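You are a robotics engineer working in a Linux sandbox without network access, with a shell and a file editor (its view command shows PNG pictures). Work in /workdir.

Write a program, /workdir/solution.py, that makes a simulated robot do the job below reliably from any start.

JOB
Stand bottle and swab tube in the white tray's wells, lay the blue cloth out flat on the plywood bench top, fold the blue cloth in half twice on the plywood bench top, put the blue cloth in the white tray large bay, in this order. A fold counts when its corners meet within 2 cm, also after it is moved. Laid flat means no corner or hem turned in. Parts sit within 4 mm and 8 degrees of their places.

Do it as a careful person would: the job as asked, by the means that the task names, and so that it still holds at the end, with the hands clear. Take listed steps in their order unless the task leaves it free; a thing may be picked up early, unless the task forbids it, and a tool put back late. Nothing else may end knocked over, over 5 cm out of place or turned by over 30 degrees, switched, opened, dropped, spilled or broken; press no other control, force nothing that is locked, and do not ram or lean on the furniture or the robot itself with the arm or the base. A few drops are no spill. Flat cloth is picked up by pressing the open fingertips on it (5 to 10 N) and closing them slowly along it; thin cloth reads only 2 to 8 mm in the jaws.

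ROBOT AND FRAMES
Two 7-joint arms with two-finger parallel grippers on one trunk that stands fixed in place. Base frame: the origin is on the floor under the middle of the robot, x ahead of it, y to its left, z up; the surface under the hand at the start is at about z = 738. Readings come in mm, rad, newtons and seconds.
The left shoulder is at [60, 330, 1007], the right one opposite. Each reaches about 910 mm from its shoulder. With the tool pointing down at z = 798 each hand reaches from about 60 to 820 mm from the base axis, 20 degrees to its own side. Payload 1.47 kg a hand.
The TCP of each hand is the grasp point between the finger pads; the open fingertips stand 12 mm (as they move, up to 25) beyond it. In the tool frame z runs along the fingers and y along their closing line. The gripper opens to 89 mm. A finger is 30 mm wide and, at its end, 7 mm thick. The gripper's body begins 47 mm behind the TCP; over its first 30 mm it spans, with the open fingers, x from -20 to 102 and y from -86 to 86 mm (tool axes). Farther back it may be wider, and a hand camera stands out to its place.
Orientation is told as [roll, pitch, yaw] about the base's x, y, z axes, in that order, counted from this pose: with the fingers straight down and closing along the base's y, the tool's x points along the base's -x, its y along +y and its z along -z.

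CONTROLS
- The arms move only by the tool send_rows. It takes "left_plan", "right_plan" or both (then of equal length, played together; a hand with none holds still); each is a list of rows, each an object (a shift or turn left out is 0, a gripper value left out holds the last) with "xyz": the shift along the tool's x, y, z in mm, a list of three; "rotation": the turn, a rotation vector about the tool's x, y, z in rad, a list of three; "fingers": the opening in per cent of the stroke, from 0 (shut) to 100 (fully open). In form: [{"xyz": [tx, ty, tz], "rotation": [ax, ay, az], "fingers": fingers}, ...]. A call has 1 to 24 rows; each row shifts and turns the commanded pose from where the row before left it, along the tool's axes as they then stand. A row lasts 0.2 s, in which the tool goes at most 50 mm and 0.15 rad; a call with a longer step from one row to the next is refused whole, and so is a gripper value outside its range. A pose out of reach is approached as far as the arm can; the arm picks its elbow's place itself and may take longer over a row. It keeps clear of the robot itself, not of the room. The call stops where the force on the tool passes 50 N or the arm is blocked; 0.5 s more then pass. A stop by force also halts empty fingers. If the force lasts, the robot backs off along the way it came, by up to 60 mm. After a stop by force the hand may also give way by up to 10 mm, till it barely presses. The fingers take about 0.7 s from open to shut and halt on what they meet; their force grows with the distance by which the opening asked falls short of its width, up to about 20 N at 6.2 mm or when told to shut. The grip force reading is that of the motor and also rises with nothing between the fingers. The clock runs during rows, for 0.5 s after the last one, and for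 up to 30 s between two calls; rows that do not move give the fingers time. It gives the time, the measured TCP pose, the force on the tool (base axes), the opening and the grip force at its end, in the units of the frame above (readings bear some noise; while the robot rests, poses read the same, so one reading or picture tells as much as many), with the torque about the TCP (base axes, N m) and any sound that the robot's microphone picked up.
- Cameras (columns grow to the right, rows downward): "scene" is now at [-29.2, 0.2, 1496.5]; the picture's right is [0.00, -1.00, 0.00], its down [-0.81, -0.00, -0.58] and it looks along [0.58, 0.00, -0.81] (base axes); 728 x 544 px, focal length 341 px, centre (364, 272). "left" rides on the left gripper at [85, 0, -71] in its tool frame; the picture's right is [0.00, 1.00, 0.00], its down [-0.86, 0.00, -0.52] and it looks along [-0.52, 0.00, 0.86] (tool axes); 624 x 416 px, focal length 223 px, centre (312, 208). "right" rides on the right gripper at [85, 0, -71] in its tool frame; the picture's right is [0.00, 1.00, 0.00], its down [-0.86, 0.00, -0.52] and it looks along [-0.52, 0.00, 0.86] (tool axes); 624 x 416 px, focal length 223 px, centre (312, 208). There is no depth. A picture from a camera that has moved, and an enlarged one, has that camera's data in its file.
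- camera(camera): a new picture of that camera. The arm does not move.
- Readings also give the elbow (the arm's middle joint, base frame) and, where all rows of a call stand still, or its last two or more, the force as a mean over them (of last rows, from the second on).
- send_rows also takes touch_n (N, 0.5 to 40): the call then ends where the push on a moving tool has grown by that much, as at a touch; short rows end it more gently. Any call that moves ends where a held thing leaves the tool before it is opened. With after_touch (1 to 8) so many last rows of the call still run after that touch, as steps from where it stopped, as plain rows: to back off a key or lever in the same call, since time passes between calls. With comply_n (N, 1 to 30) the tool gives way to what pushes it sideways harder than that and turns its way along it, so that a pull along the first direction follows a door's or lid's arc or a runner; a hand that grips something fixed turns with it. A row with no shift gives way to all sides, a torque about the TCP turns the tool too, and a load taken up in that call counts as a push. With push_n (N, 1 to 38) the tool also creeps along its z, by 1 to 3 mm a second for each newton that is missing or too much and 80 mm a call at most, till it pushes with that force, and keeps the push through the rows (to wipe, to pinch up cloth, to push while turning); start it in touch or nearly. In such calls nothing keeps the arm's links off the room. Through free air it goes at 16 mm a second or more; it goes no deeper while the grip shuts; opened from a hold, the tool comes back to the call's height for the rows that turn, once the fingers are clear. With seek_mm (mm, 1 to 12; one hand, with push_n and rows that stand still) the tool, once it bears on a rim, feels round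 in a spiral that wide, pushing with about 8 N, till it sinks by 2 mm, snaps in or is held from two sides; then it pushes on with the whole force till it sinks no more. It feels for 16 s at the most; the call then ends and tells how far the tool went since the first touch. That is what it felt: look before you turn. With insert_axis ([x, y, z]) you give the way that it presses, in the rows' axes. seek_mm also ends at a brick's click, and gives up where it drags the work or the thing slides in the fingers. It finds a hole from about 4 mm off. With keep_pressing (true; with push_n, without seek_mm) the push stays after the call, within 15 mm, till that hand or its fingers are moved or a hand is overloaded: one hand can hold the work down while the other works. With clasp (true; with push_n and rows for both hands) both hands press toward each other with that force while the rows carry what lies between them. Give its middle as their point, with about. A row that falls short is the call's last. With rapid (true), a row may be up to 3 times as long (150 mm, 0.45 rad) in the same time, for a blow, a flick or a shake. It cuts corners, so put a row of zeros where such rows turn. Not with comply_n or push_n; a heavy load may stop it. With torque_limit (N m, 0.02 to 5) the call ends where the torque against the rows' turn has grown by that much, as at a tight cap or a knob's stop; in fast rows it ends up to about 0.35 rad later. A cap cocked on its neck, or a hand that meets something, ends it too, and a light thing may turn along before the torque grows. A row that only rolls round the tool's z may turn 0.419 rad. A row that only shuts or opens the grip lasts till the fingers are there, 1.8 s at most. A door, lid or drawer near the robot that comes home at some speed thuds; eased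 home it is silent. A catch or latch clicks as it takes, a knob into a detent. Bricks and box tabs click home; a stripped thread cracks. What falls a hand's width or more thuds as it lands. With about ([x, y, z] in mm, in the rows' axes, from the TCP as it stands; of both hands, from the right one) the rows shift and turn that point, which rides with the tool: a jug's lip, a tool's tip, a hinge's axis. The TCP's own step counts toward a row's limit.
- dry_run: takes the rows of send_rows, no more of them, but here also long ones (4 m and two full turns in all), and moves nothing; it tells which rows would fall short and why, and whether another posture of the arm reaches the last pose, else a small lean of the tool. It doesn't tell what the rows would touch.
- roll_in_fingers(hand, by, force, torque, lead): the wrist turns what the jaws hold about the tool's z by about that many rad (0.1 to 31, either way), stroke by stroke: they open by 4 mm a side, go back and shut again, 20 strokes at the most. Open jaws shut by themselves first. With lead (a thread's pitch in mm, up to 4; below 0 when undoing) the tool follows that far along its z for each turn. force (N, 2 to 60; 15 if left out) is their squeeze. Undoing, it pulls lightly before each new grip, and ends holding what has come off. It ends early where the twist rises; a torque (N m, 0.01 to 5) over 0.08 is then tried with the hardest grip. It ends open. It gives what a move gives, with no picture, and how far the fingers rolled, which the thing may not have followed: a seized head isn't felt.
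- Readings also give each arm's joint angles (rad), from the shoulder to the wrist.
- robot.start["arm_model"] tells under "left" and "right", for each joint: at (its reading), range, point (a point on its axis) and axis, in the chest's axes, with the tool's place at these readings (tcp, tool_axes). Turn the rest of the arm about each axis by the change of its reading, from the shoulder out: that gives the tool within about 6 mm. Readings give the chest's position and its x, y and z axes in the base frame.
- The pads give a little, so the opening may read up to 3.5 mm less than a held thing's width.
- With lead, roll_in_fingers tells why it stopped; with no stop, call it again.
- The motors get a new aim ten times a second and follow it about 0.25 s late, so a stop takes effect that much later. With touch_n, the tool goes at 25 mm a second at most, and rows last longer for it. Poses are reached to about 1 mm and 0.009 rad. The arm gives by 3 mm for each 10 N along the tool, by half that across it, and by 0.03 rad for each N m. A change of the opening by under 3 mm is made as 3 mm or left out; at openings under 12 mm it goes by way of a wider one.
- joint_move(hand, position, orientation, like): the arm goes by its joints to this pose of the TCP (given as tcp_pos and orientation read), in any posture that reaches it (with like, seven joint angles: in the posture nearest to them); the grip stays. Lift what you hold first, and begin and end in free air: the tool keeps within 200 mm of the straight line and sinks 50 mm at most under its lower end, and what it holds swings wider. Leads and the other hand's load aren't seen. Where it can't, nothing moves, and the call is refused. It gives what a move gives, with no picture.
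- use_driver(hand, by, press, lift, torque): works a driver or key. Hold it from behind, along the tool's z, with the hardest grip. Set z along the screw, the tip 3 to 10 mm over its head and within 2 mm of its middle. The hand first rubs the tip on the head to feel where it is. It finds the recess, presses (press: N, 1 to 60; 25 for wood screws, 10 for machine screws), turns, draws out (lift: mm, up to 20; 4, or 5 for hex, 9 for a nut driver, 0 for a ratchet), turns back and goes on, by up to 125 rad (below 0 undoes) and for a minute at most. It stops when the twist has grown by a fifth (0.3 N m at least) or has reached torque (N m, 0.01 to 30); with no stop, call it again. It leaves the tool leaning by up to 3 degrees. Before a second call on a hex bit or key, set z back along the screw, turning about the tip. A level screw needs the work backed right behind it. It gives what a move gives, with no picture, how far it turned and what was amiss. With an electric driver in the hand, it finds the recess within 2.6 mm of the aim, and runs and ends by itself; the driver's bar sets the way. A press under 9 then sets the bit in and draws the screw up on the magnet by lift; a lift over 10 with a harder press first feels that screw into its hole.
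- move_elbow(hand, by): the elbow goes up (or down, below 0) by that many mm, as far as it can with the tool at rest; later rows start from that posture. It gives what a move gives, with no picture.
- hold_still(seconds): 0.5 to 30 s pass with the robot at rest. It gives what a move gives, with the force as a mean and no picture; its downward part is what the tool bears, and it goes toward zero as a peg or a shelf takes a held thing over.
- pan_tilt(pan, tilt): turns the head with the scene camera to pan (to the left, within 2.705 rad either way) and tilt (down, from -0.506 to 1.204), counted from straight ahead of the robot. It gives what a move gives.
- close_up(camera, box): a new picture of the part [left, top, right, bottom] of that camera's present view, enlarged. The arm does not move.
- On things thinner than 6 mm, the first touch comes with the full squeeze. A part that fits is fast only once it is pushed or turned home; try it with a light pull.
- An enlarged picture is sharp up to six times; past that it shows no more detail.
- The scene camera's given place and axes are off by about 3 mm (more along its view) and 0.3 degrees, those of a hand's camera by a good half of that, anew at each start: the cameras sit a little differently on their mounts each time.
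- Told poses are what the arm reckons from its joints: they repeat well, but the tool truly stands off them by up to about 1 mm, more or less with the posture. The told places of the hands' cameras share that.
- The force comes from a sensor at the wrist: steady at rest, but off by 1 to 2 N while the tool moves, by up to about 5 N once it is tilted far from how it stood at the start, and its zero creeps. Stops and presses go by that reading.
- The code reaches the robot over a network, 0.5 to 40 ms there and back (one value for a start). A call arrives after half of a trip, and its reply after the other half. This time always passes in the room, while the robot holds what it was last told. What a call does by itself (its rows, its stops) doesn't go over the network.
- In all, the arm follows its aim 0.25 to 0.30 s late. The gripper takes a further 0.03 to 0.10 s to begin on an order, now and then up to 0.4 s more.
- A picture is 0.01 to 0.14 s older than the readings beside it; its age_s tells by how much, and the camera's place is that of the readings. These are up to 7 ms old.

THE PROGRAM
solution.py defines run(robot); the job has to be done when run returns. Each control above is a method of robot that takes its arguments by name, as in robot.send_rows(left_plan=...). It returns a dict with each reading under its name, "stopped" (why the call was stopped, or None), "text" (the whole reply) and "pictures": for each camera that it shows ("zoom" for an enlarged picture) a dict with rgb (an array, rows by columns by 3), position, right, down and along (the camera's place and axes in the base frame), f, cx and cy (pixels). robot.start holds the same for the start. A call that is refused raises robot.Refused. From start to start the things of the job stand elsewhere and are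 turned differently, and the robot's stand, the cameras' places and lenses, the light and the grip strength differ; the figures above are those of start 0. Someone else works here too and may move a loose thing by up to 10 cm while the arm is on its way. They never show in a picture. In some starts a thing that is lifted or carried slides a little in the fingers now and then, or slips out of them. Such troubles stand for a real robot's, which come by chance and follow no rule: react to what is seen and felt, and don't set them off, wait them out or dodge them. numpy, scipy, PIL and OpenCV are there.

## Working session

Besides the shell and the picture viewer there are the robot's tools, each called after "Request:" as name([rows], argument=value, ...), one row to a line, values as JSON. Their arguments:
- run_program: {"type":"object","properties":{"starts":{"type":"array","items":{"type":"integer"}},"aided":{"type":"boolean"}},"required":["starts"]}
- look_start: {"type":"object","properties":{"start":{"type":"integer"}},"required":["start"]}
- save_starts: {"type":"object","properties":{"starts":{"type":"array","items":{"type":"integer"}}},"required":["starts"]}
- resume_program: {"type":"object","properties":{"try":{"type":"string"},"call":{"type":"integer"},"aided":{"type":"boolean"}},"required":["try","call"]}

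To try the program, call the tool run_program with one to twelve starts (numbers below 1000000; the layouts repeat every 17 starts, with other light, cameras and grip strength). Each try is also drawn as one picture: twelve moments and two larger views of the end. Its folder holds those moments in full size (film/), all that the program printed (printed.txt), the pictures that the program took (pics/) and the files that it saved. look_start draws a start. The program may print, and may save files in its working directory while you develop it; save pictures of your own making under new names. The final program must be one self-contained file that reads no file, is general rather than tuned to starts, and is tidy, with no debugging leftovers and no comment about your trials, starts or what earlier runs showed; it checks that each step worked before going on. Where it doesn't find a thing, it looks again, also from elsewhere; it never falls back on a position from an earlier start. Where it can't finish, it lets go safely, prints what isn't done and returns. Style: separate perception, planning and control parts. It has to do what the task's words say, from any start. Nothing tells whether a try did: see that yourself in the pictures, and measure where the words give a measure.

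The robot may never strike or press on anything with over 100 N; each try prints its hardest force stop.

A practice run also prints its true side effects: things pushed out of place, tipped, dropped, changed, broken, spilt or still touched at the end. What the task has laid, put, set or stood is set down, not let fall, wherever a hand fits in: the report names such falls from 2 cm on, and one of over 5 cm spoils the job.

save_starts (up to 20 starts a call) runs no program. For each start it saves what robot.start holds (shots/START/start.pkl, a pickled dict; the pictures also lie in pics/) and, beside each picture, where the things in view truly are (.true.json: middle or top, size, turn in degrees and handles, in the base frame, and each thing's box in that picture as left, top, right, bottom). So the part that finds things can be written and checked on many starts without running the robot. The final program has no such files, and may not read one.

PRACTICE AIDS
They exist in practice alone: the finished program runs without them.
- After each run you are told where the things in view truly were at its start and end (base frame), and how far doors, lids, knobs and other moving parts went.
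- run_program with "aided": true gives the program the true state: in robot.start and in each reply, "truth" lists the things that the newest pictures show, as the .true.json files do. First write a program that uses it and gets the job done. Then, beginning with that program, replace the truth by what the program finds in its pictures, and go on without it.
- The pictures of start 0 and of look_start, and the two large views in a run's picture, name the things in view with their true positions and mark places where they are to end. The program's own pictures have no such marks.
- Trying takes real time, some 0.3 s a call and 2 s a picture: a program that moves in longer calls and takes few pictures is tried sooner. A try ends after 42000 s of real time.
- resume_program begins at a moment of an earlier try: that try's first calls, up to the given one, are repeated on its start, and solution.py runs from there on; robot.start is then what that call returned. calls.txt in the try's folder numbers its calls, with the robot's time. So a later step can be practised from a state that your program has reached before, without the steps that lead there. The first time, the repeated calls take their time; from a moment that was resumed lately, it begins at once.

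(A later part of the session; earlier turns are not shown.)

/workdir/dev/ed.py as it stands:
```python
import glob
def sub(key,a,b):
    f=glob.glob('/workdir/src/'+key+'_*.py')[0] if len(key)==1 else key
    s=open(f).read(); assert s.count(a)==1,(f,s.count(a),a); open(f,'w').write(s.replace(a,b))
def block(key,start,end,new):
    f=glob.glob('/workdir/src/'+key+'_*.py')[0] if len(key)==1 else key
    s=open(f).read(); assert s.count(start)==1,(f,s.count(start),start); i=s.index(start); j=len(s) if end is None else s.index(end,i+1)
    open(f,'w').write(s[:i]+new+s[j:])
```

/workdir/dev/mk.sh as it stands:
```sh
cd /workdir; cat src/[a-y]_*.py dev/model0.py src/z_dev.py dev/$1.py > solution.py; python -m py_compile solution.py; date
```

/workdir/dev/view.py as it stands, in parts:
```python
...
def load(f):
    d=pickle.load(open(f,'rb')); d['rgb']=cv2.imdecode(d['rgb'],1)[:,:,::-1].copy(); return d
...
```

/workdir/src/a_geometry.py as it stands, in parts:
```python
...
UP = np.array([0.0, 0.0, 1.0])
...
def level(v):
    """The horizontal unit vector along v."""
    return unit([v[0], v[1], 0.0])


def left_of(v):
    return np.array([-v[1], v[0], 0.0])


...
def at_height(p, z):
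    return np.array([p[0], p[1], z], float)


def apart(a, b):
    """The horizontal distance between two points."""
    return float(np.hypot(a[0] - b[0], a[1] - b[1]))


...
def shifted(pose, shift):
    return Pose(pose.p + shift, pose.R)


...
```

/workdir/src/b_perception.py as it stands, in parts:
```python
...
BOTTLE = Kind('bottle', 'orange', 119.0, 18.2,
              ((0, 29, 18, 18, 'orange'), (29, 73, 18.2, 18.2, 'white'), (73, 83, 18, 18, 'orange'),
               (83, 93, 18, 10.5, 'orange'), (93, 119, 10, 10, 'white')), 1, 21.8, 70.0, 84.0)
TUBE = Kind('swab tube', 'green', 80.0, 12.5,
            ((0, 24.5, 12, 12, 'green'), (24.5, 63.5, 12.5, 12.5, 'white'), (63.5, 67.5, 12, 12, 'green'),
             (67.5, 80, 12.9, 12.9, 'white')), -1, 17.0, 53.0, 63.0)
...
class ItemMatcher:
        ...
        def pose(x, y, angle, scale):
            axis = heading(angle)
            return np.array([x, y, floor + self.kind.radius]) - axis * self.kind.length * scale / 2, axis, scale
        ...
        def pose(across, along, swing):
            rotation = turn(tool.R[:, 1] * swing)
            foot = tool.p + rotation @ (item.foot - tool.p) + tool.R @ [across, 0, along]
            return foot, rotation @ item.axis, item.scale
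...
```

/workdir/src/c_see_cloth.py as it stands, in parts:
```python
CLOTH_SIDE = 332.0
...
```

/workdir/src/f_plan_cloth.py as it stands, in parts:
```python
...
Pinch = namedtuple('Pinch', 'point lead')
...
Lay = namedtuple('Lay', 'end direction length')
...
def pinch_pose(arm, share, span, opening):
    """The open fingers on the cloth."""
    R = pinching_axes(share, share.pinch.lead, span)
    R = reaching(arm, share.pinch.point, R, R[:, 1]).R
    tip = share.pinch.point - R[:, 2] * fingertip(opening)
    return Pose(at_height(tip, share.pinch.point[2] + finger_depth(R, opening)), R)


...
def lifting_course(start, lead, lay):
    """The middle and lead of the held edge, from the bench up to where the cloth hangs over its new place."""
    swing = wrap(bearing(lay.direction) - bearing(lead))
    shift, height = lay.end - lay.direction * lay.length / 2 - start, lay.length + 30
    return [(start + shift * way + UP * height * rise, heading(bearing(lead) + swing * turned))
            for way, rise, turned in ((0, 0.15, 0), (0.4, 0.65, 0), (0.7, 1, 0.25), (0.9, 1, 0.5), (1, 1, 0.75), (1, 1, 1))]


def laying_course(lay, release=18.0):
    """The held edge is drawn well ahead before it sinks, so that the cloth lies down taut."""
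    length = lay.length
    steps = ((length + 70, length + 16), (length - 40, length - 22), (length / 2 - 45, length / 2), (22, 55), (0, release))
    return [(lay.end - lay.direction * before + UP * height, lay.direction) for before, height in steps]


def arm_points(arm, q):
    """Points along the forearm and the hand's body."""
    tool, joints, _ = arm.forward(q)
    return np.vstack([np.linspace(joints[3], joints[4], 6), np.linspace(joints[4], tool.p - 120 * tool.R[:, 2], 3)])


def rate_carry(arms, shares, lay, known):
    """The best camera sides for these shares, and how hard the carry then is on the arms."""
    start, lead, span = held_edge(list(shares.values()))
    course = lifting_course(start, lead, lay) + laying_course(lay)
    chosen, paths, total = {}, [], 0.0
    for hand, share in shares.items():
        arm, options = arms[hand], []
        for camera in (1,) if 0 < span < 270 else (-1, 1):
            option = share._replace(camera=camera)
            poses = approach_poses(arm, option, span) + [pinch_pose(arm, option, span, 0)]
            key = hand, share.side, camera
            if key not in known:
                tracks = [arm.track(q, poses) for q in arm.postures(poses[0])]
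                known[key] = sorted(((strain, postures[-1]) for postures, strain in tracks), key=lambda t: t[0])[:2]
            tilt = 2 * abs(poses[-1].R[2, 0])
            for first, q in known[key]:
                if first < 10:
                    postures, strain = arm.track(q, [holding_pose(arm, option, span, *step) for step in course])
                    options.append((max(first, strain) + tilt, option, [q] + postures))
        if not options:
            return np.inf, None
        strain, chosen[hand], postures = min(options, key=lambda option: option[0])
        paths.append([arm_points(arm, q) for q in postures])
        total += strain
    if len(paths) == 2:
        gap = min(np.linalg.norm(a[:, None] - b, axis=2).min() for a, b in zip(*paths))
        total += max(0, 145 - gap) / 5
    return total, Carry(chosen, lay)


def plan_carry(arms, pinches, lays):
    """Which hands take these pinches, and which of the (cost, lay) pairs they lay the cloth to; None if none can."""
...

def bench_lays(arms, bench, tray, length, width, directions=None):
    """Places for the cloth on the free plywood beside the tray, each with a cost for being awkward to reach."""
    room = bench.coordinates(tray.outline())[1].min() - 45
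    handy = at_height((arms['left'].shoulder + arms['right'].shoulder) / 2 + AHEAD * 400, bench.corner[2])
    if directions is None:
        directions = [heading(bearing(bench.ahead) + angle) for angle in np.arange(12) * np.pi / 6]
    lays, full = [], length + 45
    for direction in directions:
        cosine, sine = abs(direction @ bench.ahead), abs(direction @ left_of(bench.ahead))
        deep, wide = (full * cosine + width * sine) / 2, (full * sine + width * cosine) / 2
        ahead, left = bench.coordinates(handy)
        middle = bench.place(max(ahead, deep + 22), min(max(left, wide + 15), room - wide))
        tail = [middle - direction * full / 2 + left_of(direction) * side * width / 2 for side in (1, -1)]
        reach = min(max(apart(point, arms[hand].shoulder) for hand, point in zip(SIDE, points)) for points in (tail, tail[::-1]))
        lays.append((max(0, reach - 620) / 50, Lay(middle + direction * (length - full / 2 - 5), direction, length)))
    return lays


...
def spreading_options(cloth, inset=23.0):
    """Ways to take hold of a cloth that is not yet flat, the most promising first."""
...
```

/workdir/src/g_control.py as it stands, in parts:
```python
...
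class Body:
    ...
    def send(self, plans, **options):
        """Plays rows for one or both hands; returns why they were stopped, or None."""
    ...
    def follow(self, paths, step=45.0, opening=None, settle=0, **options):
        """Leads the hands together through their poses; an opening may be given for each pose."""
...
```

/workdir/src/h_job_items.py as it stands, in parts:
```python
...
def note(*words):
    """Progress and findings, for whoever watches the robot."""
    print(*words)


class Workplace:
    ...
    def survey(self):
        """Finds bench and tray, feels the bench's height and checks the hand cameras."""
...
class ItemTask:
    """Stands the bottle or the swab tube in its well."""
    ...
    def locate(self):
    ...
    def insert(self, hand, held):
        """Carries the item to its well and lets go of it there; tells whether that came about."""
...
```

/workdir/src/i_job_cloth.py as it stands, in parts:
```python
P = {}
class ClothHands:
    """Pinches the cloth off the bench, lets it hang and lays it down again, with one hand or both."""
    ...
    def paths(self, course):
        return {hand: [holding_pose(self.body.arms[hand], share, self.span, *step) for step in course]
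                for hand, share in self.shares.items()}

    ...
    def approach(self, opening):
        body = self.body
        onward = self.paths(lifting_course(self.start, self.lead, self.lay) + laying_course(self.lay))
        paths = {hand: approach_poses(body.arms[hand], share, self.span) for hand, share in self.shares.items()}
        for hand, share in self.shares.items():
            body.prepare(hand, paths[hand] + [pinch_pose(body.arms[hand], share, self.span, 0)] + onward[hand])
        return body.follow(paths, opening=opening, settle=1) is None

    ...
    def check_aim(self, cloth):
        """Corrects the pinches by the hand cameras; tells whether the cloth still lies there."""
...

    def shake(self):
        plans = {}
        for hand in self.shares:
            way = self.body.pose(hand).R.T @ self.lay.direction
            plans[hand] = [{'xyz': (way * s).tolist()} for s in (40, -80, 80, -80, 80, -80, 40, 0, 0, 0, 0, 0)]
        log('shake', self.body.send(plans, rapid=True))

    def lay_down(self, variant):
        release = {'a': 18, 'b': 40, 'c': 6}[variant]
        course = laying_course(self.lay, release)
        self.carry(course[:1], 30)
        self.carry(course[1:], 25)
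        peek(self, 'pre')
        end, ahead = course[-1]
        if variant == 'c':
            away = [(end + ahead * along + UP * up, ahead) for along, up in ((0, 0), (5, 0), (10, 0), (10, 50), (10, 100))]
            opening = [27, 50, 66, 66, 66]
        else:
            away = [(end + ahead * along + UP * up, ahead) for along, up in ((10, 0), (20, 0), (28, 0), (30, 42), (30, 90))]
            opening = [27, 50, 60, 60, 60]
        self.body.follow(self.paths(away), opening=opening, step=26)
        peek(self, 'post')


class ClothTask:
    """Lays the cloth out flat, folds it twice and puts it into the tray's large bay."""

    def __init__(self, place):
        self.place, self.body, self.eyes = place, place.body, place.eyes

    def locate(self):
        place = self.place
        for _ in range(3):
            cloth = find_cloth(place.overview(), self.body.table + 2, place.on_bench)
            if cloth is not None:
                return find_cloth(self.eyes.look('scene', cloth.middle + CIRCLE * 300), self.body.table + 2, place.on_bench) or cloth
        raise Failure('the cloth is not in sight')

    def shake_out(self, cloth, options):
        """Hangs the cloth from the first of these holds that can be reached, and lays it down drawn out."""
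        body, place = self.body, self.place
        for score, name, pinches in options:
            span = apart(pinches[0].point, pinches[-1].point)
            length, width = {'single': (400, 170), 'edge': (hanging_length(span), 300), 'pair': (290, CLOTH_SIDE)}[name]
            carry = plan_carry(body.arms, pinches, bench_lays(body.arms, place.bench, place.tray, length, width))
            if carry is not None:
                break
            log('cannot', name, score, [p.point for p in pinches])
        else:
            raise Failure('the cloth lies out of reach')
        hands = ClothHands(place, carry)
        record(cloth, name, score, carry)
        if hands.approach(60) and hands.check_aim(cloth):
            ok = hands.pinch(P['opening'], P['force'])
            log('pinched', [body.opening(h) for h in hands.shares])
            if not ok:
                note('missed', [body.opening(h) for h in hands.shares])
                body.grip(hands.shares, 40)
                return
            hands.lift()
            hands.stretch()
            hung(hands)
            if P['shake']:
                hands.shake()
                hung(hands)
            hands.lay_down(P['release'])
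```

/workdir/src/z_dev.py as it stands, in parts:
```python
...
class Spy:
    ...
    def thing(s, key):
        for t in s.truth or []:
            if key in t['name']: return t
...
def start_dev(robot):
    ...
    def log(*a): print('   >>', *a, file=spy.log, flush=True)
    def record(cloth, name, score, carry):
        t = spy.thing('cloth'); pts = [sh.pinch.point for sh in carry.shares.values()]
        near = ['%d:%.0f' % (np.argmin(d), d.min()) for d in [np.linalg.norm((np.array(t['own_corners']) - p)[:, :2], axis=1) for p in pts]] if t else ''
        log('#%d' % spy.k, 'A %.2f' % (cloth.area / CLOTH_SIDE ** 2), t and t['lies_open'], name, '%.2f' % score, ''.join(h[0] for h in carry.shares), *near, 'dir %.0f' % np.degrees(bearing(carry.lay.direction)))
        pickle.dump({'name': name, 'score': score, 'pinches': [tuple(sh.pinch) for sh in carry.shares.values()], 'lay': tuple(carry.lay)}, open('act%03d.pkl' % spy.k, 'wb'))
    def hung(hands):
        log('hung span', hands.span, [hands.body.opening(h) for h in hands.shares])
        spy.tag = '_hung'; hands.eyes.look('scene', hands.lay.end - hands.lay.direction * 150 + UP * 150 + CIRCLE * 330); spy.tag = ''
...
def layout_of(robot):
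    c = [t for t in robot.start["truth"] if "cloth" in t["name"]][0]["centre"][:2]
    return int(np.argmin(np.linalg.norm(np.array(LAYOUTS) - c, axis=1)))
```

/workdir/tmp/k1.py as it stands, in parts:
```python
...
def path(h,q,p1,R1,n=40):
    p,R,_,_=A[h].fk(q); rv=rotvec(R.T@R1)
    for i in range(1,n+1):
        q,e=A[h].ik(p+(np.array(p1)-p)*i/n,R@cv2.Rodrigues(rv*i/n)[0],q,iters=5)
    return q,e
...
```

```bash
cd /workdir && cat src/d_arm.py src/h_job_items.py
```

```text
# ======================================================================================
# Planning
# ======================================================================================

WRIST_LENGTH = 247.0
TRAVEL_HEIGHT = 270.0


class ArmModel:
    """Kinematics of one arm: foresees which postures a path of the tool leads through."""

    def __init__(self, hand, model, chest):
        self.side = SIDE[hand]
        self.reference = np.array(model['at'])
        self.low, self.high = np.array(model['range']).T
        self.points = np.array(model['point']) + chest
        self.axes = np.array([unit(a) for a in model['axis']])
        self.cross = [np.cross(np.eye(3), a) for a in self.axes]
        self.cross2 = [k @ k for k in self.cross]
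        u, _, vt = np.linalg.svd(np.array(model['tool_axes']).T)
        self.tool = Pose(np.array(model['tcp']) + chest, u @ vt)
        self.shoulder = self.points[0]

    def forward(self, q):
        """The tool's pose, and a point and the axis of each joint."""
        R, t = np.eye(3), np.zeros(3)
        points, axes = np.empty((7, 3)), np.empty((7, 3))
        for i, angle in enumerate(q - self.reference):
            points[i], axes[i] = R @ self.points[i] + t, R @ self.axes[i]
            R = R + R @ (np.sin(angle) * self.cross[i] + (1 - np.cos(angle)) * self.cross2[i])
            t = points[i] - R @ self.points[i]
        return Pose(R @ self.tool.p + t, R @ self.tool.R), points, axes

    def solve(self, pose, q, like=None, rounds=8):
        """Joint angles for a pose, from q on, and the remaining error in mm."""
        for count in range(rounds):
            tool, points, axes = self.forward(q)
            error = np.r_[(pose.p - tool.p) / 300, cv2.Rodrigues(pose.R @ tool.R.T)[0].ravel()]
            jacobian = np.vstack([np.cross(axes, tool.p - points).T / 300, axes.T])
            inverse = jacobian.T @ np.linalg.inv(jacobian @ jacobian.T + 1e-3 * np.eye(6))
            change = inverse @ error
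            if like is not None and count < rounds - 5:
                pull = (like - q) * [0.5, 0.1, 0.5, 0, 0, 0, 0]
                change += pull - inverse @ (jacobian @ pull)
            largest = np.abs(change).max()
            q = np.clip(q + change / max(1, largest / 0.4), self.low + 0.04, self.high - 0.04)
            if largest < 3e-3:
                break
        return q, norm(error) * 300

    def strain(self, q):
        """Zero for an easy posture; over 1 near a joint's stop, stretched, or with the elbow low or inward."""
        margin = np.minimum(q - self.low, self.high - q)
        margin[3] = min(q[3] - 0.35, self.high[3] - 0.25 - q[3])
        elbow = self.forward(q)[1][3] - self.shoulder
        return float(np.sum(np.maximum(0, 1.3 - margin / 0.25) ** 2) + 3 * max(0, 0.35 - max(q[5], 0))
                     + 0.3 * max(0, abs(q[4]) - 1.3) + max(0, 90 - elbow[2]) / 100
                     + max(0, -self.side * elbow[1] - 0.6 * max(elbow[0], 0) - 60) / 100)

    def track(self, q, poses):
        """The postures at the poses when the tool goes straight through them, and the worst strain."""
        last, postures, worst = self.forward(q)[0], [], 0.0
        for pose in poses:
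            for part in between(last, pose, steps_between(last, pose, 90, 0.35)):
                q, error = self.solve(part, q)
                worst = max(worst, self.strain(q) + (10 + error if error > 2.5 else 0))
            last = pose
            postures.append(q)
        return postures, worst

    def postures(self, pose):
        """The distinct elbow-up postures that reach a pose."""
        wrist = pose.p - WRIST_LENGTH * pose.R[:, 2] - self.shoulder
        inward = np.arctan2(-self.side * wrist[1], wrist[0])
        found = []
        for swivel, roll in itertools.product((0.6, -0.3, 1.3), (-2.2, 0, 2.2)):
            like = np.array([inward - swivel, 0.4, swivel, 1.8, 0, 1.2, roll])
            q, error = self.solve(pose, like, like, 25)
            if error < 2 and all(np.abs(q - other).max() > 0.3 for other in found):
                found.append(q)
        return found

    def best_start(self, poses):
        """The posture at the first pose from which the rest is easiest, and that strain."""
        best, least = None, np.inf
        for q in self.postures(poses[0]):
            strain = self.track(q, poses)[1]
            if strain < least - 0.15:
                best, least = q, strain
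            if least < 0.15:
                break
        return best, least

    def staging(self, pose, height):
        """A pose in free air at this height, over the given one and within easy reach."""
        wrist = at_height(pose.p, max(height, pose.p[2])) - WRIST_LENGTH * pose.R[:, 2] - self.shoulder
        reach = np.sqrt(max(640 ** 2 - wrist[2] ** 2, 300 ** 2))
        excess = max(0.0, norm(wrist[:2]) - reach)
        return Pose(at_height(pose.p, max(height, pose.p[2])) - level(wrist) * excess, pose.R)


# ======================================================================================
# The job
# ======================================================================================

def note(*words):
    """Progress and findings, for whoever watches the robot."""
    print(*words)


class Workplace:
    """What is known of the bench and the tray; kept up to date from the head camera."""

    def __init__(self, robot):
        self.body = Body(robot)
        self.eyes = Eyes(robot, self.body)
        self.bench = self.tray = None

    def overview(self):
        """A look at the whole bench with the hands out of the way."""
        self.body.park('left', 'right')
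        z = self.body.table
        reach = [[x, y, z] for x in (300, 860) for y in (-480, 560)]
        for points in (reach, None, reach):
            view = self.eyes.look('scene', points)
            tray = find_tray(view, z)
            if tray is not None:
                self.tray = tray
                return view
        if self.tray is None:
            raise Failure('the tray is not in sight')
        return view

    def survey(self):
        """Finds bench and tray, feels the bench's height and checks the hand cameras."""
        body = self.body
        view = self.overview()
        self.find_bench()
        spot = free_spot(view, self.bench, self.tray.place(0, -250), 80)
        heights = []
        for hand in SIDE:
            pose = Pose(spot + UP * 120, tool_axes(-UP, -SIDE[hand] * left_of(AHEAD)))
            body.prepare(hand, [pose])
            body.move(hand, shifted(pose, UP * 60), pose, opening=0, settle=2)
            self.eyes.calibrate(hand)
            body.move(hand, shifted(pose, -UP * (100 - fingertip(0))), step=30)
            if body.touch_down(hand, 42):
                heights.append(body.pose(hand).p[2] - fingertip(0))
            body.park(hand)
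        if not heights:
            raise Failure('the bench top could not be felt')
        body.table = min(heights) if np.ptp(heights) > 4 else float(np.mean(heights))
        self.overview()
        self.find_bench()

    def find_bench(self):
        for _ in range(3):
            self.bench = find_bench(self.eyes.look('scene'), self.body.table, self.tray)
            if self.bench is not None:
                return
        raise Failure('the edges of the plywood top are not in sight')

    def on_bench(self, point):
        ahead, left = self.bench.coordinates(point)
        return -10 < ahead < 750 and -60 < left < 1150


class ItemTask:
    """Stands the bottle or the swab tube in its well."""

    def __init__(self, place, kind):
        self.place, self.body, self.eyes, self.kind = place, place.body, place.eyes, kind
        self.scale, self.uncovered = 1.0, 0

    def locate(self):
        view = self.place.overview()
        for _ in range(2):
            item = find_item(view, self.kind, self.body.table, self.place.tray, self.place.on_bench, self.scale)
            if item is not None:
                return view, item
            view = self.eyes.look('scene')
        return view, self.search_by_hand()

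    def search_by_hand(self):
        """Looks down on the bench and into the tray with the hand cameras."""
        for hand, point in (('left', self.place.tray.centre), ('right', self.place.bench.place(250, 250))):
            pose = self.body.arms[hand].staging(Pose(point, tool_axes(-UP, AHEAD)), self.body.table + TRAVEL_HEIGHT)
            self.body.prepare(hand, [pose])
            self.body.move(hand, pose, opening=STROKE, settle=1)
            item = find_item(self.eyes.look(hand), self.kind, self.body.table, self.place.tray,
                             self.place.on_bench, self.scale)
            self.body.park(hand)
            if item is not None:
                return item
        return None

    def is_seated(self, item):
        return item is not None and is_upright(item) and apart(item.foot, self.place.tray.well(self.kind)) < 13

    def run(self):
        for _ in range(12):
            view, item = self.locate()
            if self.is_seated(item):
                return True
            try:
                if item is None:
                    note(f'The {self.kind.name} is not in sight.')
                elif is_upright(item):
                    self.move_to_well(item)
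                elif not self.uncover(view, item):
                    self.stand_up(view, item)
            except Slip as slip:
                note(f'The {self.kind.name} slipped.')
                self.give_up_hold(*slip.args)
        return self.is_seated(self.locate()[1])

    def uncover(self, view, item):
        """Draws the cloth off the item's cap if it lies over it; tells whether there was need."""
        cap = item.foot + item.axis * (self.kind.length * item.scale - 8) + UP * 5
        if self.uncovered >= 2 or not cloth_over(view, cap, 6):
            return False
        self.uncovered += 1
        note('uncover')
        body, place = self.body, self.place
        point = at_height(cap + item.axis * 58, body.table + 4)
        hand = min(SIDE, key=lambda h: apart(point, body.arms[h].shoulder))
        R = tool_axes(-UP, item.axis)
        poses = [reaching(body.arms[hand], point + item.axis * along + UP * up, R, R[:, 1])
                 for along, up in ((0, 200), (0, 70), (0, 0), (10, 12), (100, 16), (100, 70))]
        body.prepare(hand, poses)
        body.move(hand, *poses[:2], opening=56)
        body.move(hand, poses[2], step=5, touch_n=4)
        body.grip([hand], 0)
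        body.move(hand, *poses[3:5], step=15)
        self.eyes.look('scene', point + CIRCLE * 200)
        body.grip([hand], 50)
        body.move(hand, poses[5])
        return True

    def look_closer(self, hand, item):
        """Finds the item again with the camera of the hand that hovers over it."""
        view = self.eyes.look(hand, cube(middle_of(item, self.kind), 0.5 * self.kind.length + 10))
        return refine_item(view, self.kind, item)

    def width(self):
        return 2 * self.kind.radius * self.scale

    def grips_body(self, hand):
        return abs(self.body.opening(hand) + 1 - self.width()) < 4.5

    def take(self, hand, item, grasp, clearance):
        """Lowers the open hand on an item and shuts it; the item in the tool's axes, or None."""
        body = self.body
        body.move(hand, shifted(grasp, UP * clearance), step=20)
        stopped = body.move(hand, grasp, step=5, touch_n=6)
        if stopped and body.pose(hand).p[2] > grasp.p[2] + 4:
            return None
        body.grip([hand], 0)
        if not self.grips_body(hand):
            body.grip([hand], self.width() + 16)
            return None
        held = in_tool(item, body.pose(hand))
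        return held._replace(foot=held.foot * [1, 0, 1], axis=unit(held.axis * [1, 0, 1]))

    def carry(self, hand, *poses, **options):
        if has_slipped(self.body.move(hand, *poses, **options)) or not self.grips_body(hand):
            raise Slip(hand)

    def give_up_hold(self, hand):
        """Lowers what the fingers may still have caught, and opens them."""
        if self.body.opening(hand) > 4:
            self.body.touch_down(hand, 55, 2.5)
        self.let_go(hand)

    def check_hold(self, hand, held):
        """The item's place in the hand, taken from a picture if it has clearly swung or slid sideways."""
        tool = self.body.pose(hand)
        item = in_base(held, tool)
        middle, reach = middle_of(item, self.kind), 0.5 * self.kind.length + 15
        seen = ItemMatcher(self.eyes.look(hand, cube(middle, reach - 15)), self.kind, middle, reach).held(item, tool)
        log('held', in_tool(seen, tool).foot - held.foot, np.degrees(np.cross(item.axis, seen.axis) @ tool.R[:, 1]), seen.score)
        shift, swing = seen.foot - item.foot, norm(seen.axis - item.axis)
        seen = seen._replace(foot=seen.foot - seen.axis * (shift @ seen.axis))
        slid = norm(seen.foot - item.foot) > 4.5 or swing > 0.1
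        return in_tool(seen, tool) if slid and seen.score > 0.3 and norm(shift) < 28 and swing < 0.45 else held

    def set_down(self, hand, held, spot):
        """Stands the held item on the bench and opens the hand."""
        self.carry(hand, carrying(held, spot + UP * 24, UP, level(self.body.pose(hand).R[:, 1])), step=5, touch_n=5)
        self.body.touch_down(hand, 50)
        self.let_go(hand)

    def let_go(self, hand):
        self.body.send({hand: [{'fingers': 100 * (self.width() + extra) / STROKE} for extra in (6, 22)]})

    def stand_up(self, view, item):
        """Takes the lying item, turns it upright and stands it beside the tray."""
        body, kind, place = self.body, self.kind, self.place
        spot = free_spot(view, place.bench, place.tray.place(30, -225), 75)
        by_tray = min(place.tray.distance(item.foot + item.axis * along) for along in (50, 110)) < 45
        plan = None if by_tray else plan_uprighting(body.arms, kind, item, spot, body.table)
        if plan is None:
            return self.lay_handier(view, item)
        hand, hover = plan.hand, plan.poses[0]
        body.prepare(hand, plan.poses)
        body.move(hand, body.arms[hand].staging(hover, body.table + 200), hover, opening=2 * kind.radius + 17, settle=1)
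        item = self.look_closer(hand, item)
        if item is None:
            return
        self.scale = float(np.clip(item.scale, 0.95, 1.05))
        held = self.take(hand, item, side_grasp(kind, item), 45)
        if held is None:
            return
        poses = uprighting_poses(kind, held, body.pose(hand), spot, plan.toward)
        self.carry(hand, poses[0], step=15)
        self.carry(hand, *poses[1:], step=30, settle=1)
        self.set_down(hand, self.check_hold(hand, held), spot)
        body.move(hand, shifted(body.pose(hand), UP * 45 - plan.toward * 60), step=25)

    def lay_handier(self, view, item):
        """Moves an item that lies awkwardly to where it can be stood up."""
        body, kind, bench = self.body, self.kind, self.place.bench
        spot, axis = free_spot(view, bench, bench.place(130, 330), 85), -left_of(bench.ahead)
        plan = plan_relaying(body.arms, kind, item, spot, axis)
        if plan is None:
            raise Failure(f'the {kind.name} lies out of reach')
        hand, camera = plan
        grasp = waist_grasp(kind, item, camera)
        hover = shifted(grasp, UP * 90)
        body.prepare(hand, [hover, grasp] + relaying_poses(grasp, camera, spot, axis))
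        body.move(hand, body.arms[hand].staging(hover, body.table + 200), hover, opening=2 * kind.radius + 17, settle=1)
        item = self.look_closer(hand, item)
        if item is not None and self.take(hand, item, waist_grasp(kind, item, camera), 50) is not None:
            self.carry(hand, *relaying_poses(body.pose(hand), camera, spot, axis), step=25)
            body.touch_down(hand, 55)
            self.let_go(hand)

    def move_to_well(self, item):
        """Takes the standing item from above and lowers it into its well."""
        body, kind, tray = self.body, self.kind, self.place.tray
        camera_side = -left_of(tray.ahead)
        clearance = (kind.length - kind.top_grip) * self.scale + 32
        grasp = top_grasp(kind, item, camera_side)
        hover = shifted(grasp, UP * (clearance + 25))
        over_well = shifted(grasp, tray.well(kind) - item.foot + UP * 50)
        hand = min(SIDE, key=lambda h: body.arms[h].best_start([hover, grasp, over_well])[1] + (h == 'right'))
        body.prepare(hand, [hover, grasp, over_well])
        body.move(hand, body.arms[hand].staging(hover, body.table + 240), hover, opening=self.width() + 34, settle=1)
        item = self.look_closer(hand, item)
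        held = item and self.take(hand, item, top_grasp(kind, item, camera_side), clearance)
        if held is None:
            return
        if not self.insert(hand, held):
            held = self.check_hold(hand, held)
            pose = carrying(held, at_height(item.foot, body.table + 48), UP, level(body.pose(hand).R[:, 1]))
            self.carry(hand, Pose(at_height(body.pose(hand).p, pose.p[2]), pose.R), pose, step=25)
            self.set_down(hand, held, item.foot)
        body.move(hand, shifted(body.pose(hand), UP * clearance), step=20)

    def insert(self, hand, held):
        """Carries the item to its well and lets go of it there; tells whether that came about."""
        body, kind, tray = self.body, self.kind, self.place.tray
        closing, well = level(body.pose(hand).R[:, 1]), tray.well(kind)

        def over(point, height):
            return carrying(held, at_height(point, body.table + height), UP, closing)

        def height():
            log('height', body.pose(hand).p - over(well, TRAY_FLOOR).p)
            return body.pose(hand).p[2] - over(well, TRAY_FLOOR).p[2]

        for _ in range(2):
            self.carry(hand, over(in_base(held, body.pose(hand)).foot, 48), step=15)
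            self.carry(hand, over(well - tray.ahead * 62, 48), step=30, settle=2)
            well = find_well(self.eyes.look(hand, cube(well + UP * 15, 45)), kind, well, tray.scale)
            if well is None:
                return False
            held = self.check_hold(hand, held)
            self.carry(hand, over(well, 48), over(well, WELL_TOP + 15), step=20, settle=1)
            body.touch_down(hand, WELL_TOP + 30, 2.5)
            first_touch = height()
            if first_touch > 14 and self.grips_body(hand):
                body.send({hand: [{}, {}]}, push_n=6, seek_mm=6)
            if height() < max(14, first_touch - 12) or not self.grips_body(hand):
                self.let_go(hand)
                return True
        return False
```

```bash
cd /workdir && cat dev/lib.py dev/view.py; ls runs | tail -50 | tr '\n' ' '; python - <<'E'
import pickle,glob
f=sorted(glob.glob('runs/018_start15/snap*_scene.pkl'))[-1]
d=pickle.load(open(f,'rb'))
for t in d['truth']:
    if 'cloth' in t['name'] or 'tray' in t['name']: print(t)
E
```

```text
import glob
for f in sorted(glob.glob('/workdir/src/[a-y]_*.py')): exec(compile(open(f).read(), f, 'exec'))
from data import *
np.set_printoptions(precision=1, suppress=True, linewidth=190)
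import sys, glob, pickle, cv2, numpy as np, os
def load(f):
    d=pickle.load(open(f,'rb')); d['rgb']=cv2.imdecode(d['rgb'],1)[:,:,::-1].copy(); return d
def project(pic, P):
    d = np.atleast_2d(P) - pic['position']; z = d @ pic['along']
    return np.column_stack([pic['cx'] + pic['f'] * (d @ pic['right']) / z, pic['cy'] + pic['f'] * (d @ pic['down']) / z])
def draw(f):
    d=load(f); im=d['rgb'][:,:,::-1].copy()
    for t in d['truth'] or []:
        if 'own_corners' in t:
            for i,(u,v) in enumerate(project(d,np.array(t['own_corners']))):
                if abs(u)<5000 and abs(v)<5000:
                    cv2.circle(im,(int(u),int(v)),3,(0,0,255),1); cv2.putText(im,str(i),(int(u)+4,int(v)-4),0,0.5,(0,0,255),1)
    return im
def grid(ims,labs,cols,w,out):
    h=int(w*max(i.shape[0]/i.shape[1] for i in ims)); res=[]
    for lab,i in zip(labs,ims):
        s=w/i.shape[1]; j=cv2.resize(i,(w,min(h,int(i.shape[0]*s))),interpolation=cv2.INTER_AREA if s<1 else cv2.INTER_CUBIC)
        k=np.zeros((h,w,3),np.uint8); k[:j.shape[0]]=j
        cv2.putText(k,lab,(3,14),0,0.45,(0,0,0),3); cv2.putText(k,lab,(3,14),0,0.45,(0,255,255),1); res.append(k)
    while len(res)%cols: res.append(res[0]*0)
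    cv2.imwrite(out,np.vstack([np.hstack(res[i:i+cols]) for i in range(0,len(res),cols)]))
if __name__=='__main__':
    cols,w=int(sys.argv[1]),int(sys.argv[2])
    fs=sys.argv[3:] or sorted(glob.glob(sorted(glob.glob('runs/*'))[-1]+'/**/snap*.pkl',recursive=True))
    grid([draw(f) for f in fs],[f.split('/')[1][:3]+' '+os.path.basename(f)[4:-4] for f in fs],cols,w,'tmp/a.png')
004_start0 005_start0 006_start0 007_start0 008_start0 009_start0 010_start0 011_start0 012_start0 013_start0 014_start0 014_start1 014_start4 014_start6 017_start0 017_start1 017_start10 017_start13 017_start2 017_start3 017_start4 017_start5 017_start6 017_start7 017_start8 017_start9 018_start0 018_start1 018_start10 018_start11 018_start12 018_start13 018_start15 018_start2 018_start3 018_start4 018_start6 018_start7 019_start0 019_start1 019_start10 019_start13 019_start14 019_start15 019_start16 019_start2 019_start3 019_start5 019_start8 019_start9 {'name': 'blue cloth', 'centre': [446.0, -65.0, 735.0], 'corners': [[283.0, 80.0, 733.0], [283.0, -180.0, 733.0], [610.0, -199.0, 733.0], [616.0, 72.0, 734.0]], 'top_z': 749.0, 'own_corners': [[283.0, 63.0, 733.0], [284.0, -154.0, 733.0], [611.0, -168.0, 733.0], [615.0, 55.0, 733.0]], 'lies_open': 0.78}
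{'name': 'white tray large bay', 'top': [442.0, 399.0, 736.0], 'size': [221.0, 225.0], 'yaw': -94.0}
{'name': 'white cleaning tray', 'centre': [480.0, 396.0, 747.0], 'size': [227.0, 305.0, 30.0], 'yaw': -94.0, 'tilt': 0, 'foot_top_z': [732.0, 762.0]}
```

```bash
cd /workdir && grep -h "pinched" runs/018_start*/log.txt | tr -d '>pinched ' | tr '\n' ' '; echo; for s in 9 15; do grep -n -B3 -A3 -i "force" runs/019_start$s/log.txt | grep -v "P {" | grep -B3 -A2 -i "passed\|50 N\|too " | head -20; done; cat dev/e11.py | head -80
```

```text
450-       left [344.9, 103.4, 762.9] F [-1.1, 0.1, 3.3] o 78.0 1.1 q [-1.3, -0.3, 2.0, 2.6, 0.5, 0.5, 0.7]
451-207 send_rows t=375.4 wall 4.7 {'left_plan': 3, 'push_n': 7} 
452-       left [345.0, 109.8, 769.1] F [-10.4, 15.9, 36.4] o 40.3 15.1 q [-1.2, -0.3, 1.9, 2.6, 0.5, 0.5, 0.7]
453:208 send_rows t=376.1 wall 1.6 {'left_plan': 3} stopped in row 2 (left hand): the force on the tool passed its limit at 59 N (the readings are from after the stop); the
454-       left [345.5, 109.9, 770.6] F [-0.6, -0.7, 1.7] o 22.9 0.4 q [-1.2, -0.3, 1.9, 2.6, 0.5, 0.6, 0.7]
455-   >> pinched [22.9]
492-234 send_rows t=462.7 wall 1.6 {'left_plan': 5, 'right_plan': 5, 'touch_n': 7} 
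493-       left [339.4, 141.4, 750.1] F [-0.4, 0.7, 2.3] o 77.5 0.6 q [-0.2, 0.1, 0.8, 2.7, -0.2, 0.3, 2.2]
494-       right [312.8, -137.4, 750.0] F [-1.2, 0.3, 2.4] o 78.0 0.5 q [-1.1, -0.2, 1.8, 2.8, 0.5, 0.4, 2.0]
495:235 send_rows t=464.1 wall 3.4 {'left_plan': 3, 'right_plan': 3, 'push_n': 7} stopped in row 3 (right hand): the force on the tool passed its limit at 56 N (the readings are from after the stop); th
496-       left [340.9, 138.6, 755.9] F [-0.4, 1.1, 9.4] o 48.4 2.1 q [-0.2, 0.1, 0.8, 2.7, -0.2, 0.4, 2.2]
497-       right [312.3, -134.1, 755.8] F [-1.1, 0.6, 10.5] o 44.5 1.3 q [-1.0, -0.2, 1.8, 2.8, 0.5, 0.4, 2.0]
498:236 send_rows t=464.9 wall 3.4 {'left_plan': 3, 'right_plan': 3} stopped in row 2 (right hand): the force on the tool passed its limit at 52 N (the readings are from after the stop); th
499-       left [344.7, 137.4, 758.5] F [0.8, 0.1, 5.4] o 15.1 1.2 q [-0.2, 0.1, 0.8, 2.7, -0.2, 0.4, 2.2]
500-       right [310.1, -130.6, 759.6] F [1.2, -0.9, 12.2] o 12.7 2.9 q [-0.9, -0.2, 1.7, 2.7, 0.5, 0.4, 2.0]
--
550-256 send_rows t=499.2 wall 2.4 {'right_plan': 5, 'left_plan': 5, 'touch_n': 7} 
551-       left [394.1, 152.1, 751.8] F [0.5, 0.1, 0.4] o 77.5 0.2 q [1.0, 0.2, -0.5, 2.7, 0.0, 0.2, -2.5]
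552-       right [532.8, 148.2, 750.2] F [-0.8, 0.5, 0.9] o 77.5 0.8 q [0.7, 1.0, 0.2, 1.2, -0.1, 1.0, 0.9]
553:257 send_rows t=500.7 wall 3.0 {'right_plan': 3, 'left_plan': 3, 'push_n': 7} stopped in row 3 (left hand): the force on the tool passed its limit at 62 N (the readings are from after the stop); the
554-       left [397.6, 153.5, 758.5] F [0.0, 0.4, 2.7] o 36.9 0.0 q [1.0, 0.2, -0.5, 2.6, 0.0, 0.3, -2.5]
555-       right [536.8, 150.0, 756.8] F [0.0, -0.7, 3.7] o 43.9 2.7 q [0.7, 1.0, 0.2, 1.2, -0.2, 1.0, 0.9]
def run(robot):
    c = Ctl3(robot); X = np.array([1.0, 0, 0])
    C, O = c.report()
    A1 = 1.05; n = np.array([np.cos(A1), np.sin(A1), 0]); e = np.cross(UP, n)
    s = O @ e; lo = O[np.argsort(s)[:2]]; hi = O[np.argsort(s)[2:]]
    lo = lo[np.argsort(lo @ n)]; hi = hi[np.argsort(hi @ n)]
    b = (lo[0] + hi[0]) / 2; a = (lo[1] + hi[1]) / 2
    e = flat(a - b); ang = np.arctan2(-e[0], e[1]); W = np.linalg.norm(a - b) - 44; mid = (a + b) / 2; T = 0.16
    c.pair([(mid, ang, 120)], W + 120, False, T); c.pair([(mid, ang, 40)], W, False, T)
    G = pair_pose(mid, ang, W, 0, False, T); pinch2(c, G, 64, Z + 2.5, 10); c.report(); c.snap('left', [212,150,412,300]); c.snap('right', [212,150,412,300])
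    c.pair([(mid, ang, 100), (mid, ang, 190)], W, False, T, step=25, fingers=0); c.report(); c.snap('left', [212,100,412,300]); c.snap('right', [212,100,412,300])
    n = X; M = np.array([480, 0, 0])
    c.pair([(M + n * 110, 0, 190)], W, False, T, step=25, fingers=0); c.report()
    c.pair([(M + n * 60, 0, 150), (M - n * 50, 0, 48), (M - n * 82, 0, 18)], W, False, T, step=20, fingers=0)
    c.pair([(M - n * 92, 0, 18, 30), (M - n * 96, 0, 18, 40), (M - n * 105, 0, 60, 40), (M - n * 105, 0, 130, 40)], W, False, T, step=20)
    c.pair([(M, 0, 200)], 420, False, T)
    C, O = c.report()
```

```bash
cd /workdir && grep -h ">> pinched" runs/019_start*/log.txt | sed 's/.*pinched //' | tr '\n' ' ' | cut -c1-1500; python - <<'E'
import sys; sys.path.insert(0,'dev')
from ed import *
sub('f','''def arm_points(arm, q):''','''def course_of(start, lead, lay):
    """The whole way of the held edge; where nothing hangs, the cloth is only drawn along the bench."""
    return lifting_course(start, lead, lay) + laying_course(lay) if lay.length else [(lay.end, lay.direction)]


def arm_points(arm, q):''')
sub('f','course = lifting_course(start, lead, lay) + laying_course(lay)','course = course_of(start, lead, lay)')
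sub('i','onward = self.paths(lifting_course(self.start, self.lead, self.lay) + laying_course(self.lay))','onward = self.paths(course_of(self.start, self.lead, self.lay))')
block('i','    def shake(self):','class ClothTask:','''    def lay_down(self, variant):
        release = {'a': 18, 'b': 12, 'c': 6}[variant]
        course = laying_course(self.lay, release)
        self.carry(course[:1], 30)
        self.carry(course[1:], 25)
        end, ahead = course[-1]
        if variant == 'c':
            away = [(end + ahead * along + UP * up, ahead) for along, up in ((0, 0), (5, 0), (10, 0), (10, 50), (10, 100))]
            opening = [27, 50, 66, 66, 66]
        elif variant == 'b':
            away = [(end + ahead * along + UP * up, ahead) for along, up in ((12, 0), (26, 0), (40, 0), (42, 50), (42, 100))]
            opening = [27, 55, 80, 80, 80]
        else:
            away = [(end + ahead * along + UP * up, ahead) for along, up in ((10, 0), (20, 0), (28, 0), (30, 42), (30, 90))]
            opening = [27, 50, 60, 60, 60]
        self.body.follow(self.paths(away), opening=opening, step=26)

    def draw(self, force):
        """Presses the shut fingertips on the cloth and draws it along the bench."""
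        body = self.body
        poses = {hand: pinch_pose(body.arms[hand], share, self.span, 0) for hand, share in self.shares.items()}
        body.follow({hand: [shifted(pose, UP * 22)] for hand, pose in poses.items()}, opening=0, step=30)
        body.follow({hand: [pose] for hand, pose in poses.items()}, step=5, touch_n=force)
        body.send({hand: [{}, {}] for hand in poses}, push_n=force)
        shift = at_height(self.lay.end - self.start, 0)
        body.follow({hand: [shifted(body.pose(hand), shift)] for hand in poses}, step=10, push_n=force)
        body.follow({hand: [shifted(body.pose(hand), UP * 60)] for hand in poses}, step=20)


''')
sub('i','''            if P['shake']:
                hands.shake()
                hung(hands)
            hands.lay_down(P['release'])''','''            hands.lay_down(P['release'])
            return carry.lay''')
sub('f','def bench_lays(arms, bench, tray, length, width, directions=None):','def bench_lays(arms, bench, tray, length, width, directions=None, spare=0):')
sub('f','lays, full = [], length + 45','lays, full = [], length + 45 + spare')
sub('i','length, width))','length, width, spare=50 * (length < 300)))')
sub('i',"            hung(hands)\n","")
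E
cat > dev/x4.py <<'E'
def draw_back(task, cloth, lay, force):
    best = None
    for a, b in itertools.permutations(cloth.corners, 2):
        along, span = level(b.point - a.point), apart(a.point, b.point)
        out = -left_of(along)
        if 0.9 * CLOTH_SIDE < span < 1.07 * CLOTH_SIDE and out @ lay.direction < -0.9 and min(a.edges[0] @ along, -b.edges[1] @ along) > 0.9:
            best = a, b, along, out
    if best is None: return False
    a, b, along, out = best
    pinches = [Pinch(a.point + along * 50 - out * 16, out), Pinch(b.point - along * 50 - out * 16, out)]
    mid = (pinches[0].point + pinches[1].point) / 2
    carry = plan_carry(task.body.arms, pinches, [(0, Lay(mid + out * 80, out, 0))])
    if carry is None: print('X', end=''); return False
    hands = ClothHands(task.place, carry); record(cloth, 'draw', 1, carry)
    if hands.approach(0) and hands.check_aim(cloth):
        hands.draw(force)
    return True

def run(robot):
    spy, place = start_dev(robot)
    try:
        n = layout_of(robot)
        P['opening'], inset, P['force'] = [(48, 23, 7), (40, 19, 7), (48, 30, 6)][n % 3]
        print(P['opening'], inset, end=': ')
        place.survey()
        ok = [ItemTask(place, kind).run() for kind in (BOTTLE, TUBE)]
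        if not all(ok): print('items', ok)
        task = ClothTask(place); rng = np.random.default_rng(n); lay = None; draws = 0
        for k in range(9):
            cloth = task.locate(); options = spreading_options(cloth, inset)
            print(spy.thing('cloth')['lies_open'], end=' ')
            if lay is not None and cloth.area > 0.75 * CLOTH_SIDE ** 2 and draw_back(task, cloth, lay, 4):
                print('D', end=' '); lay = None; continue
            if k == 0: options = [o for o in options if o[1] == 'single']
            P['release'] = rng.choice(list('abc')); log('P', P); print(P['release'], end=' ')
            lay = task.shake_out(cloth, options)
        cloth = task.locate(); note('end', spy.thing('cloth')['lies_open'])
    except Exception:
        print(traceback.format_exc()[-700:])
E
sh dev/mk.sh x4
```

```text
[0.3] [4.8, 12.2] [8.3, 3.8] [12.5] [4.5, 2.9] [9.0, 14.1] [2.9, 3.8] [2.9, 1.9] [8.3, 2.9] [0.0] [4.3] [3.2, 3.2] [2.9] [2.3] [4.0] [4.0] [0.0, 3.6] [2.3, 2.3] [2.3, 2.3] [2.9, 13.1] [2.9] [2.4, 2.9] [3.5, 2.9] [1.9, 2.9] [2.4, 2.9] [2.9, 2.4] [2.9, 2.4] [11.2, 2.9] [2.4, 4.0] [2.9, 4.0] [3.7] [2.7] [2.0, 4.8] [2.0, 2.4] [3.1, 2.0] [2.4, 2.4] [2.4, 3.1] [2.7, 3.1] [2.7, 2.0] [2.4, 2.7] [3.2] [4.0] [2.8, 3.6] [2.8] [4.8] [11.2, 2.4] [11.2, 3.2] [3.6, 3.2] [2.8, 2.8] [8.8, 2.8] [12.0] [2.3] [7.5, 2.9] [3.1] [3.6] [3.6] [3.6, 3.6] [3.1, 11.2] [15.1, 12.7] [12.7, 2.3] [3.2] [2.3, 5.2] [3.2, 2.3] [2.9, 4.3] [2.3, 13.1] [2.9, 2.3] [2.9, 2.3] [2.0, 2.3] [2.9, 2.9] [3.6, 2.0] [10.4] [10.4, 12.4] [4.3, 10.8] [3.2, 2.3] [2.9, 3.2] [4.0, 2.3] [4.0, 4.3] [4.3, 2.3] [12.1, 4.3] [11.5, 12.1] [2.7] [2.4, 3.1] [2.4, 4.4] [2.0, 2.4] [11.9, 2.7] [2.7, 2.7] [12.2, 3.1] [3.1, 2.7] [2.4, 2.7] [3.7, 2.7] [2.4] [2.0] [7.3, 2.9] [2.0, 2.4] [2.9, 2.4] [3.5, 3.3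] [2.0, 2.4] [2.4, 2.9] [2.4, 2.0] [2.4, 2.4] [3.1] [2.4, 4.0] [2.9, 3.6] [2.4, 2.9] [2.4, 3.1] [2.4, 3.1] [2.4, 9.2] [10.3, 3.1] [1.9, 2.4] [1.9, 2.9] [3.6] [3.1, 4.7] [3.9, 4.4] [3.1, 8.1] [12.7, 2.3] [2.9, 3.6] [22.9] [2.3, 3.9] [2.3, 2.3] [2.3, 3.1] 
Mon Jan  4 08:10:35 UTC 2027
```

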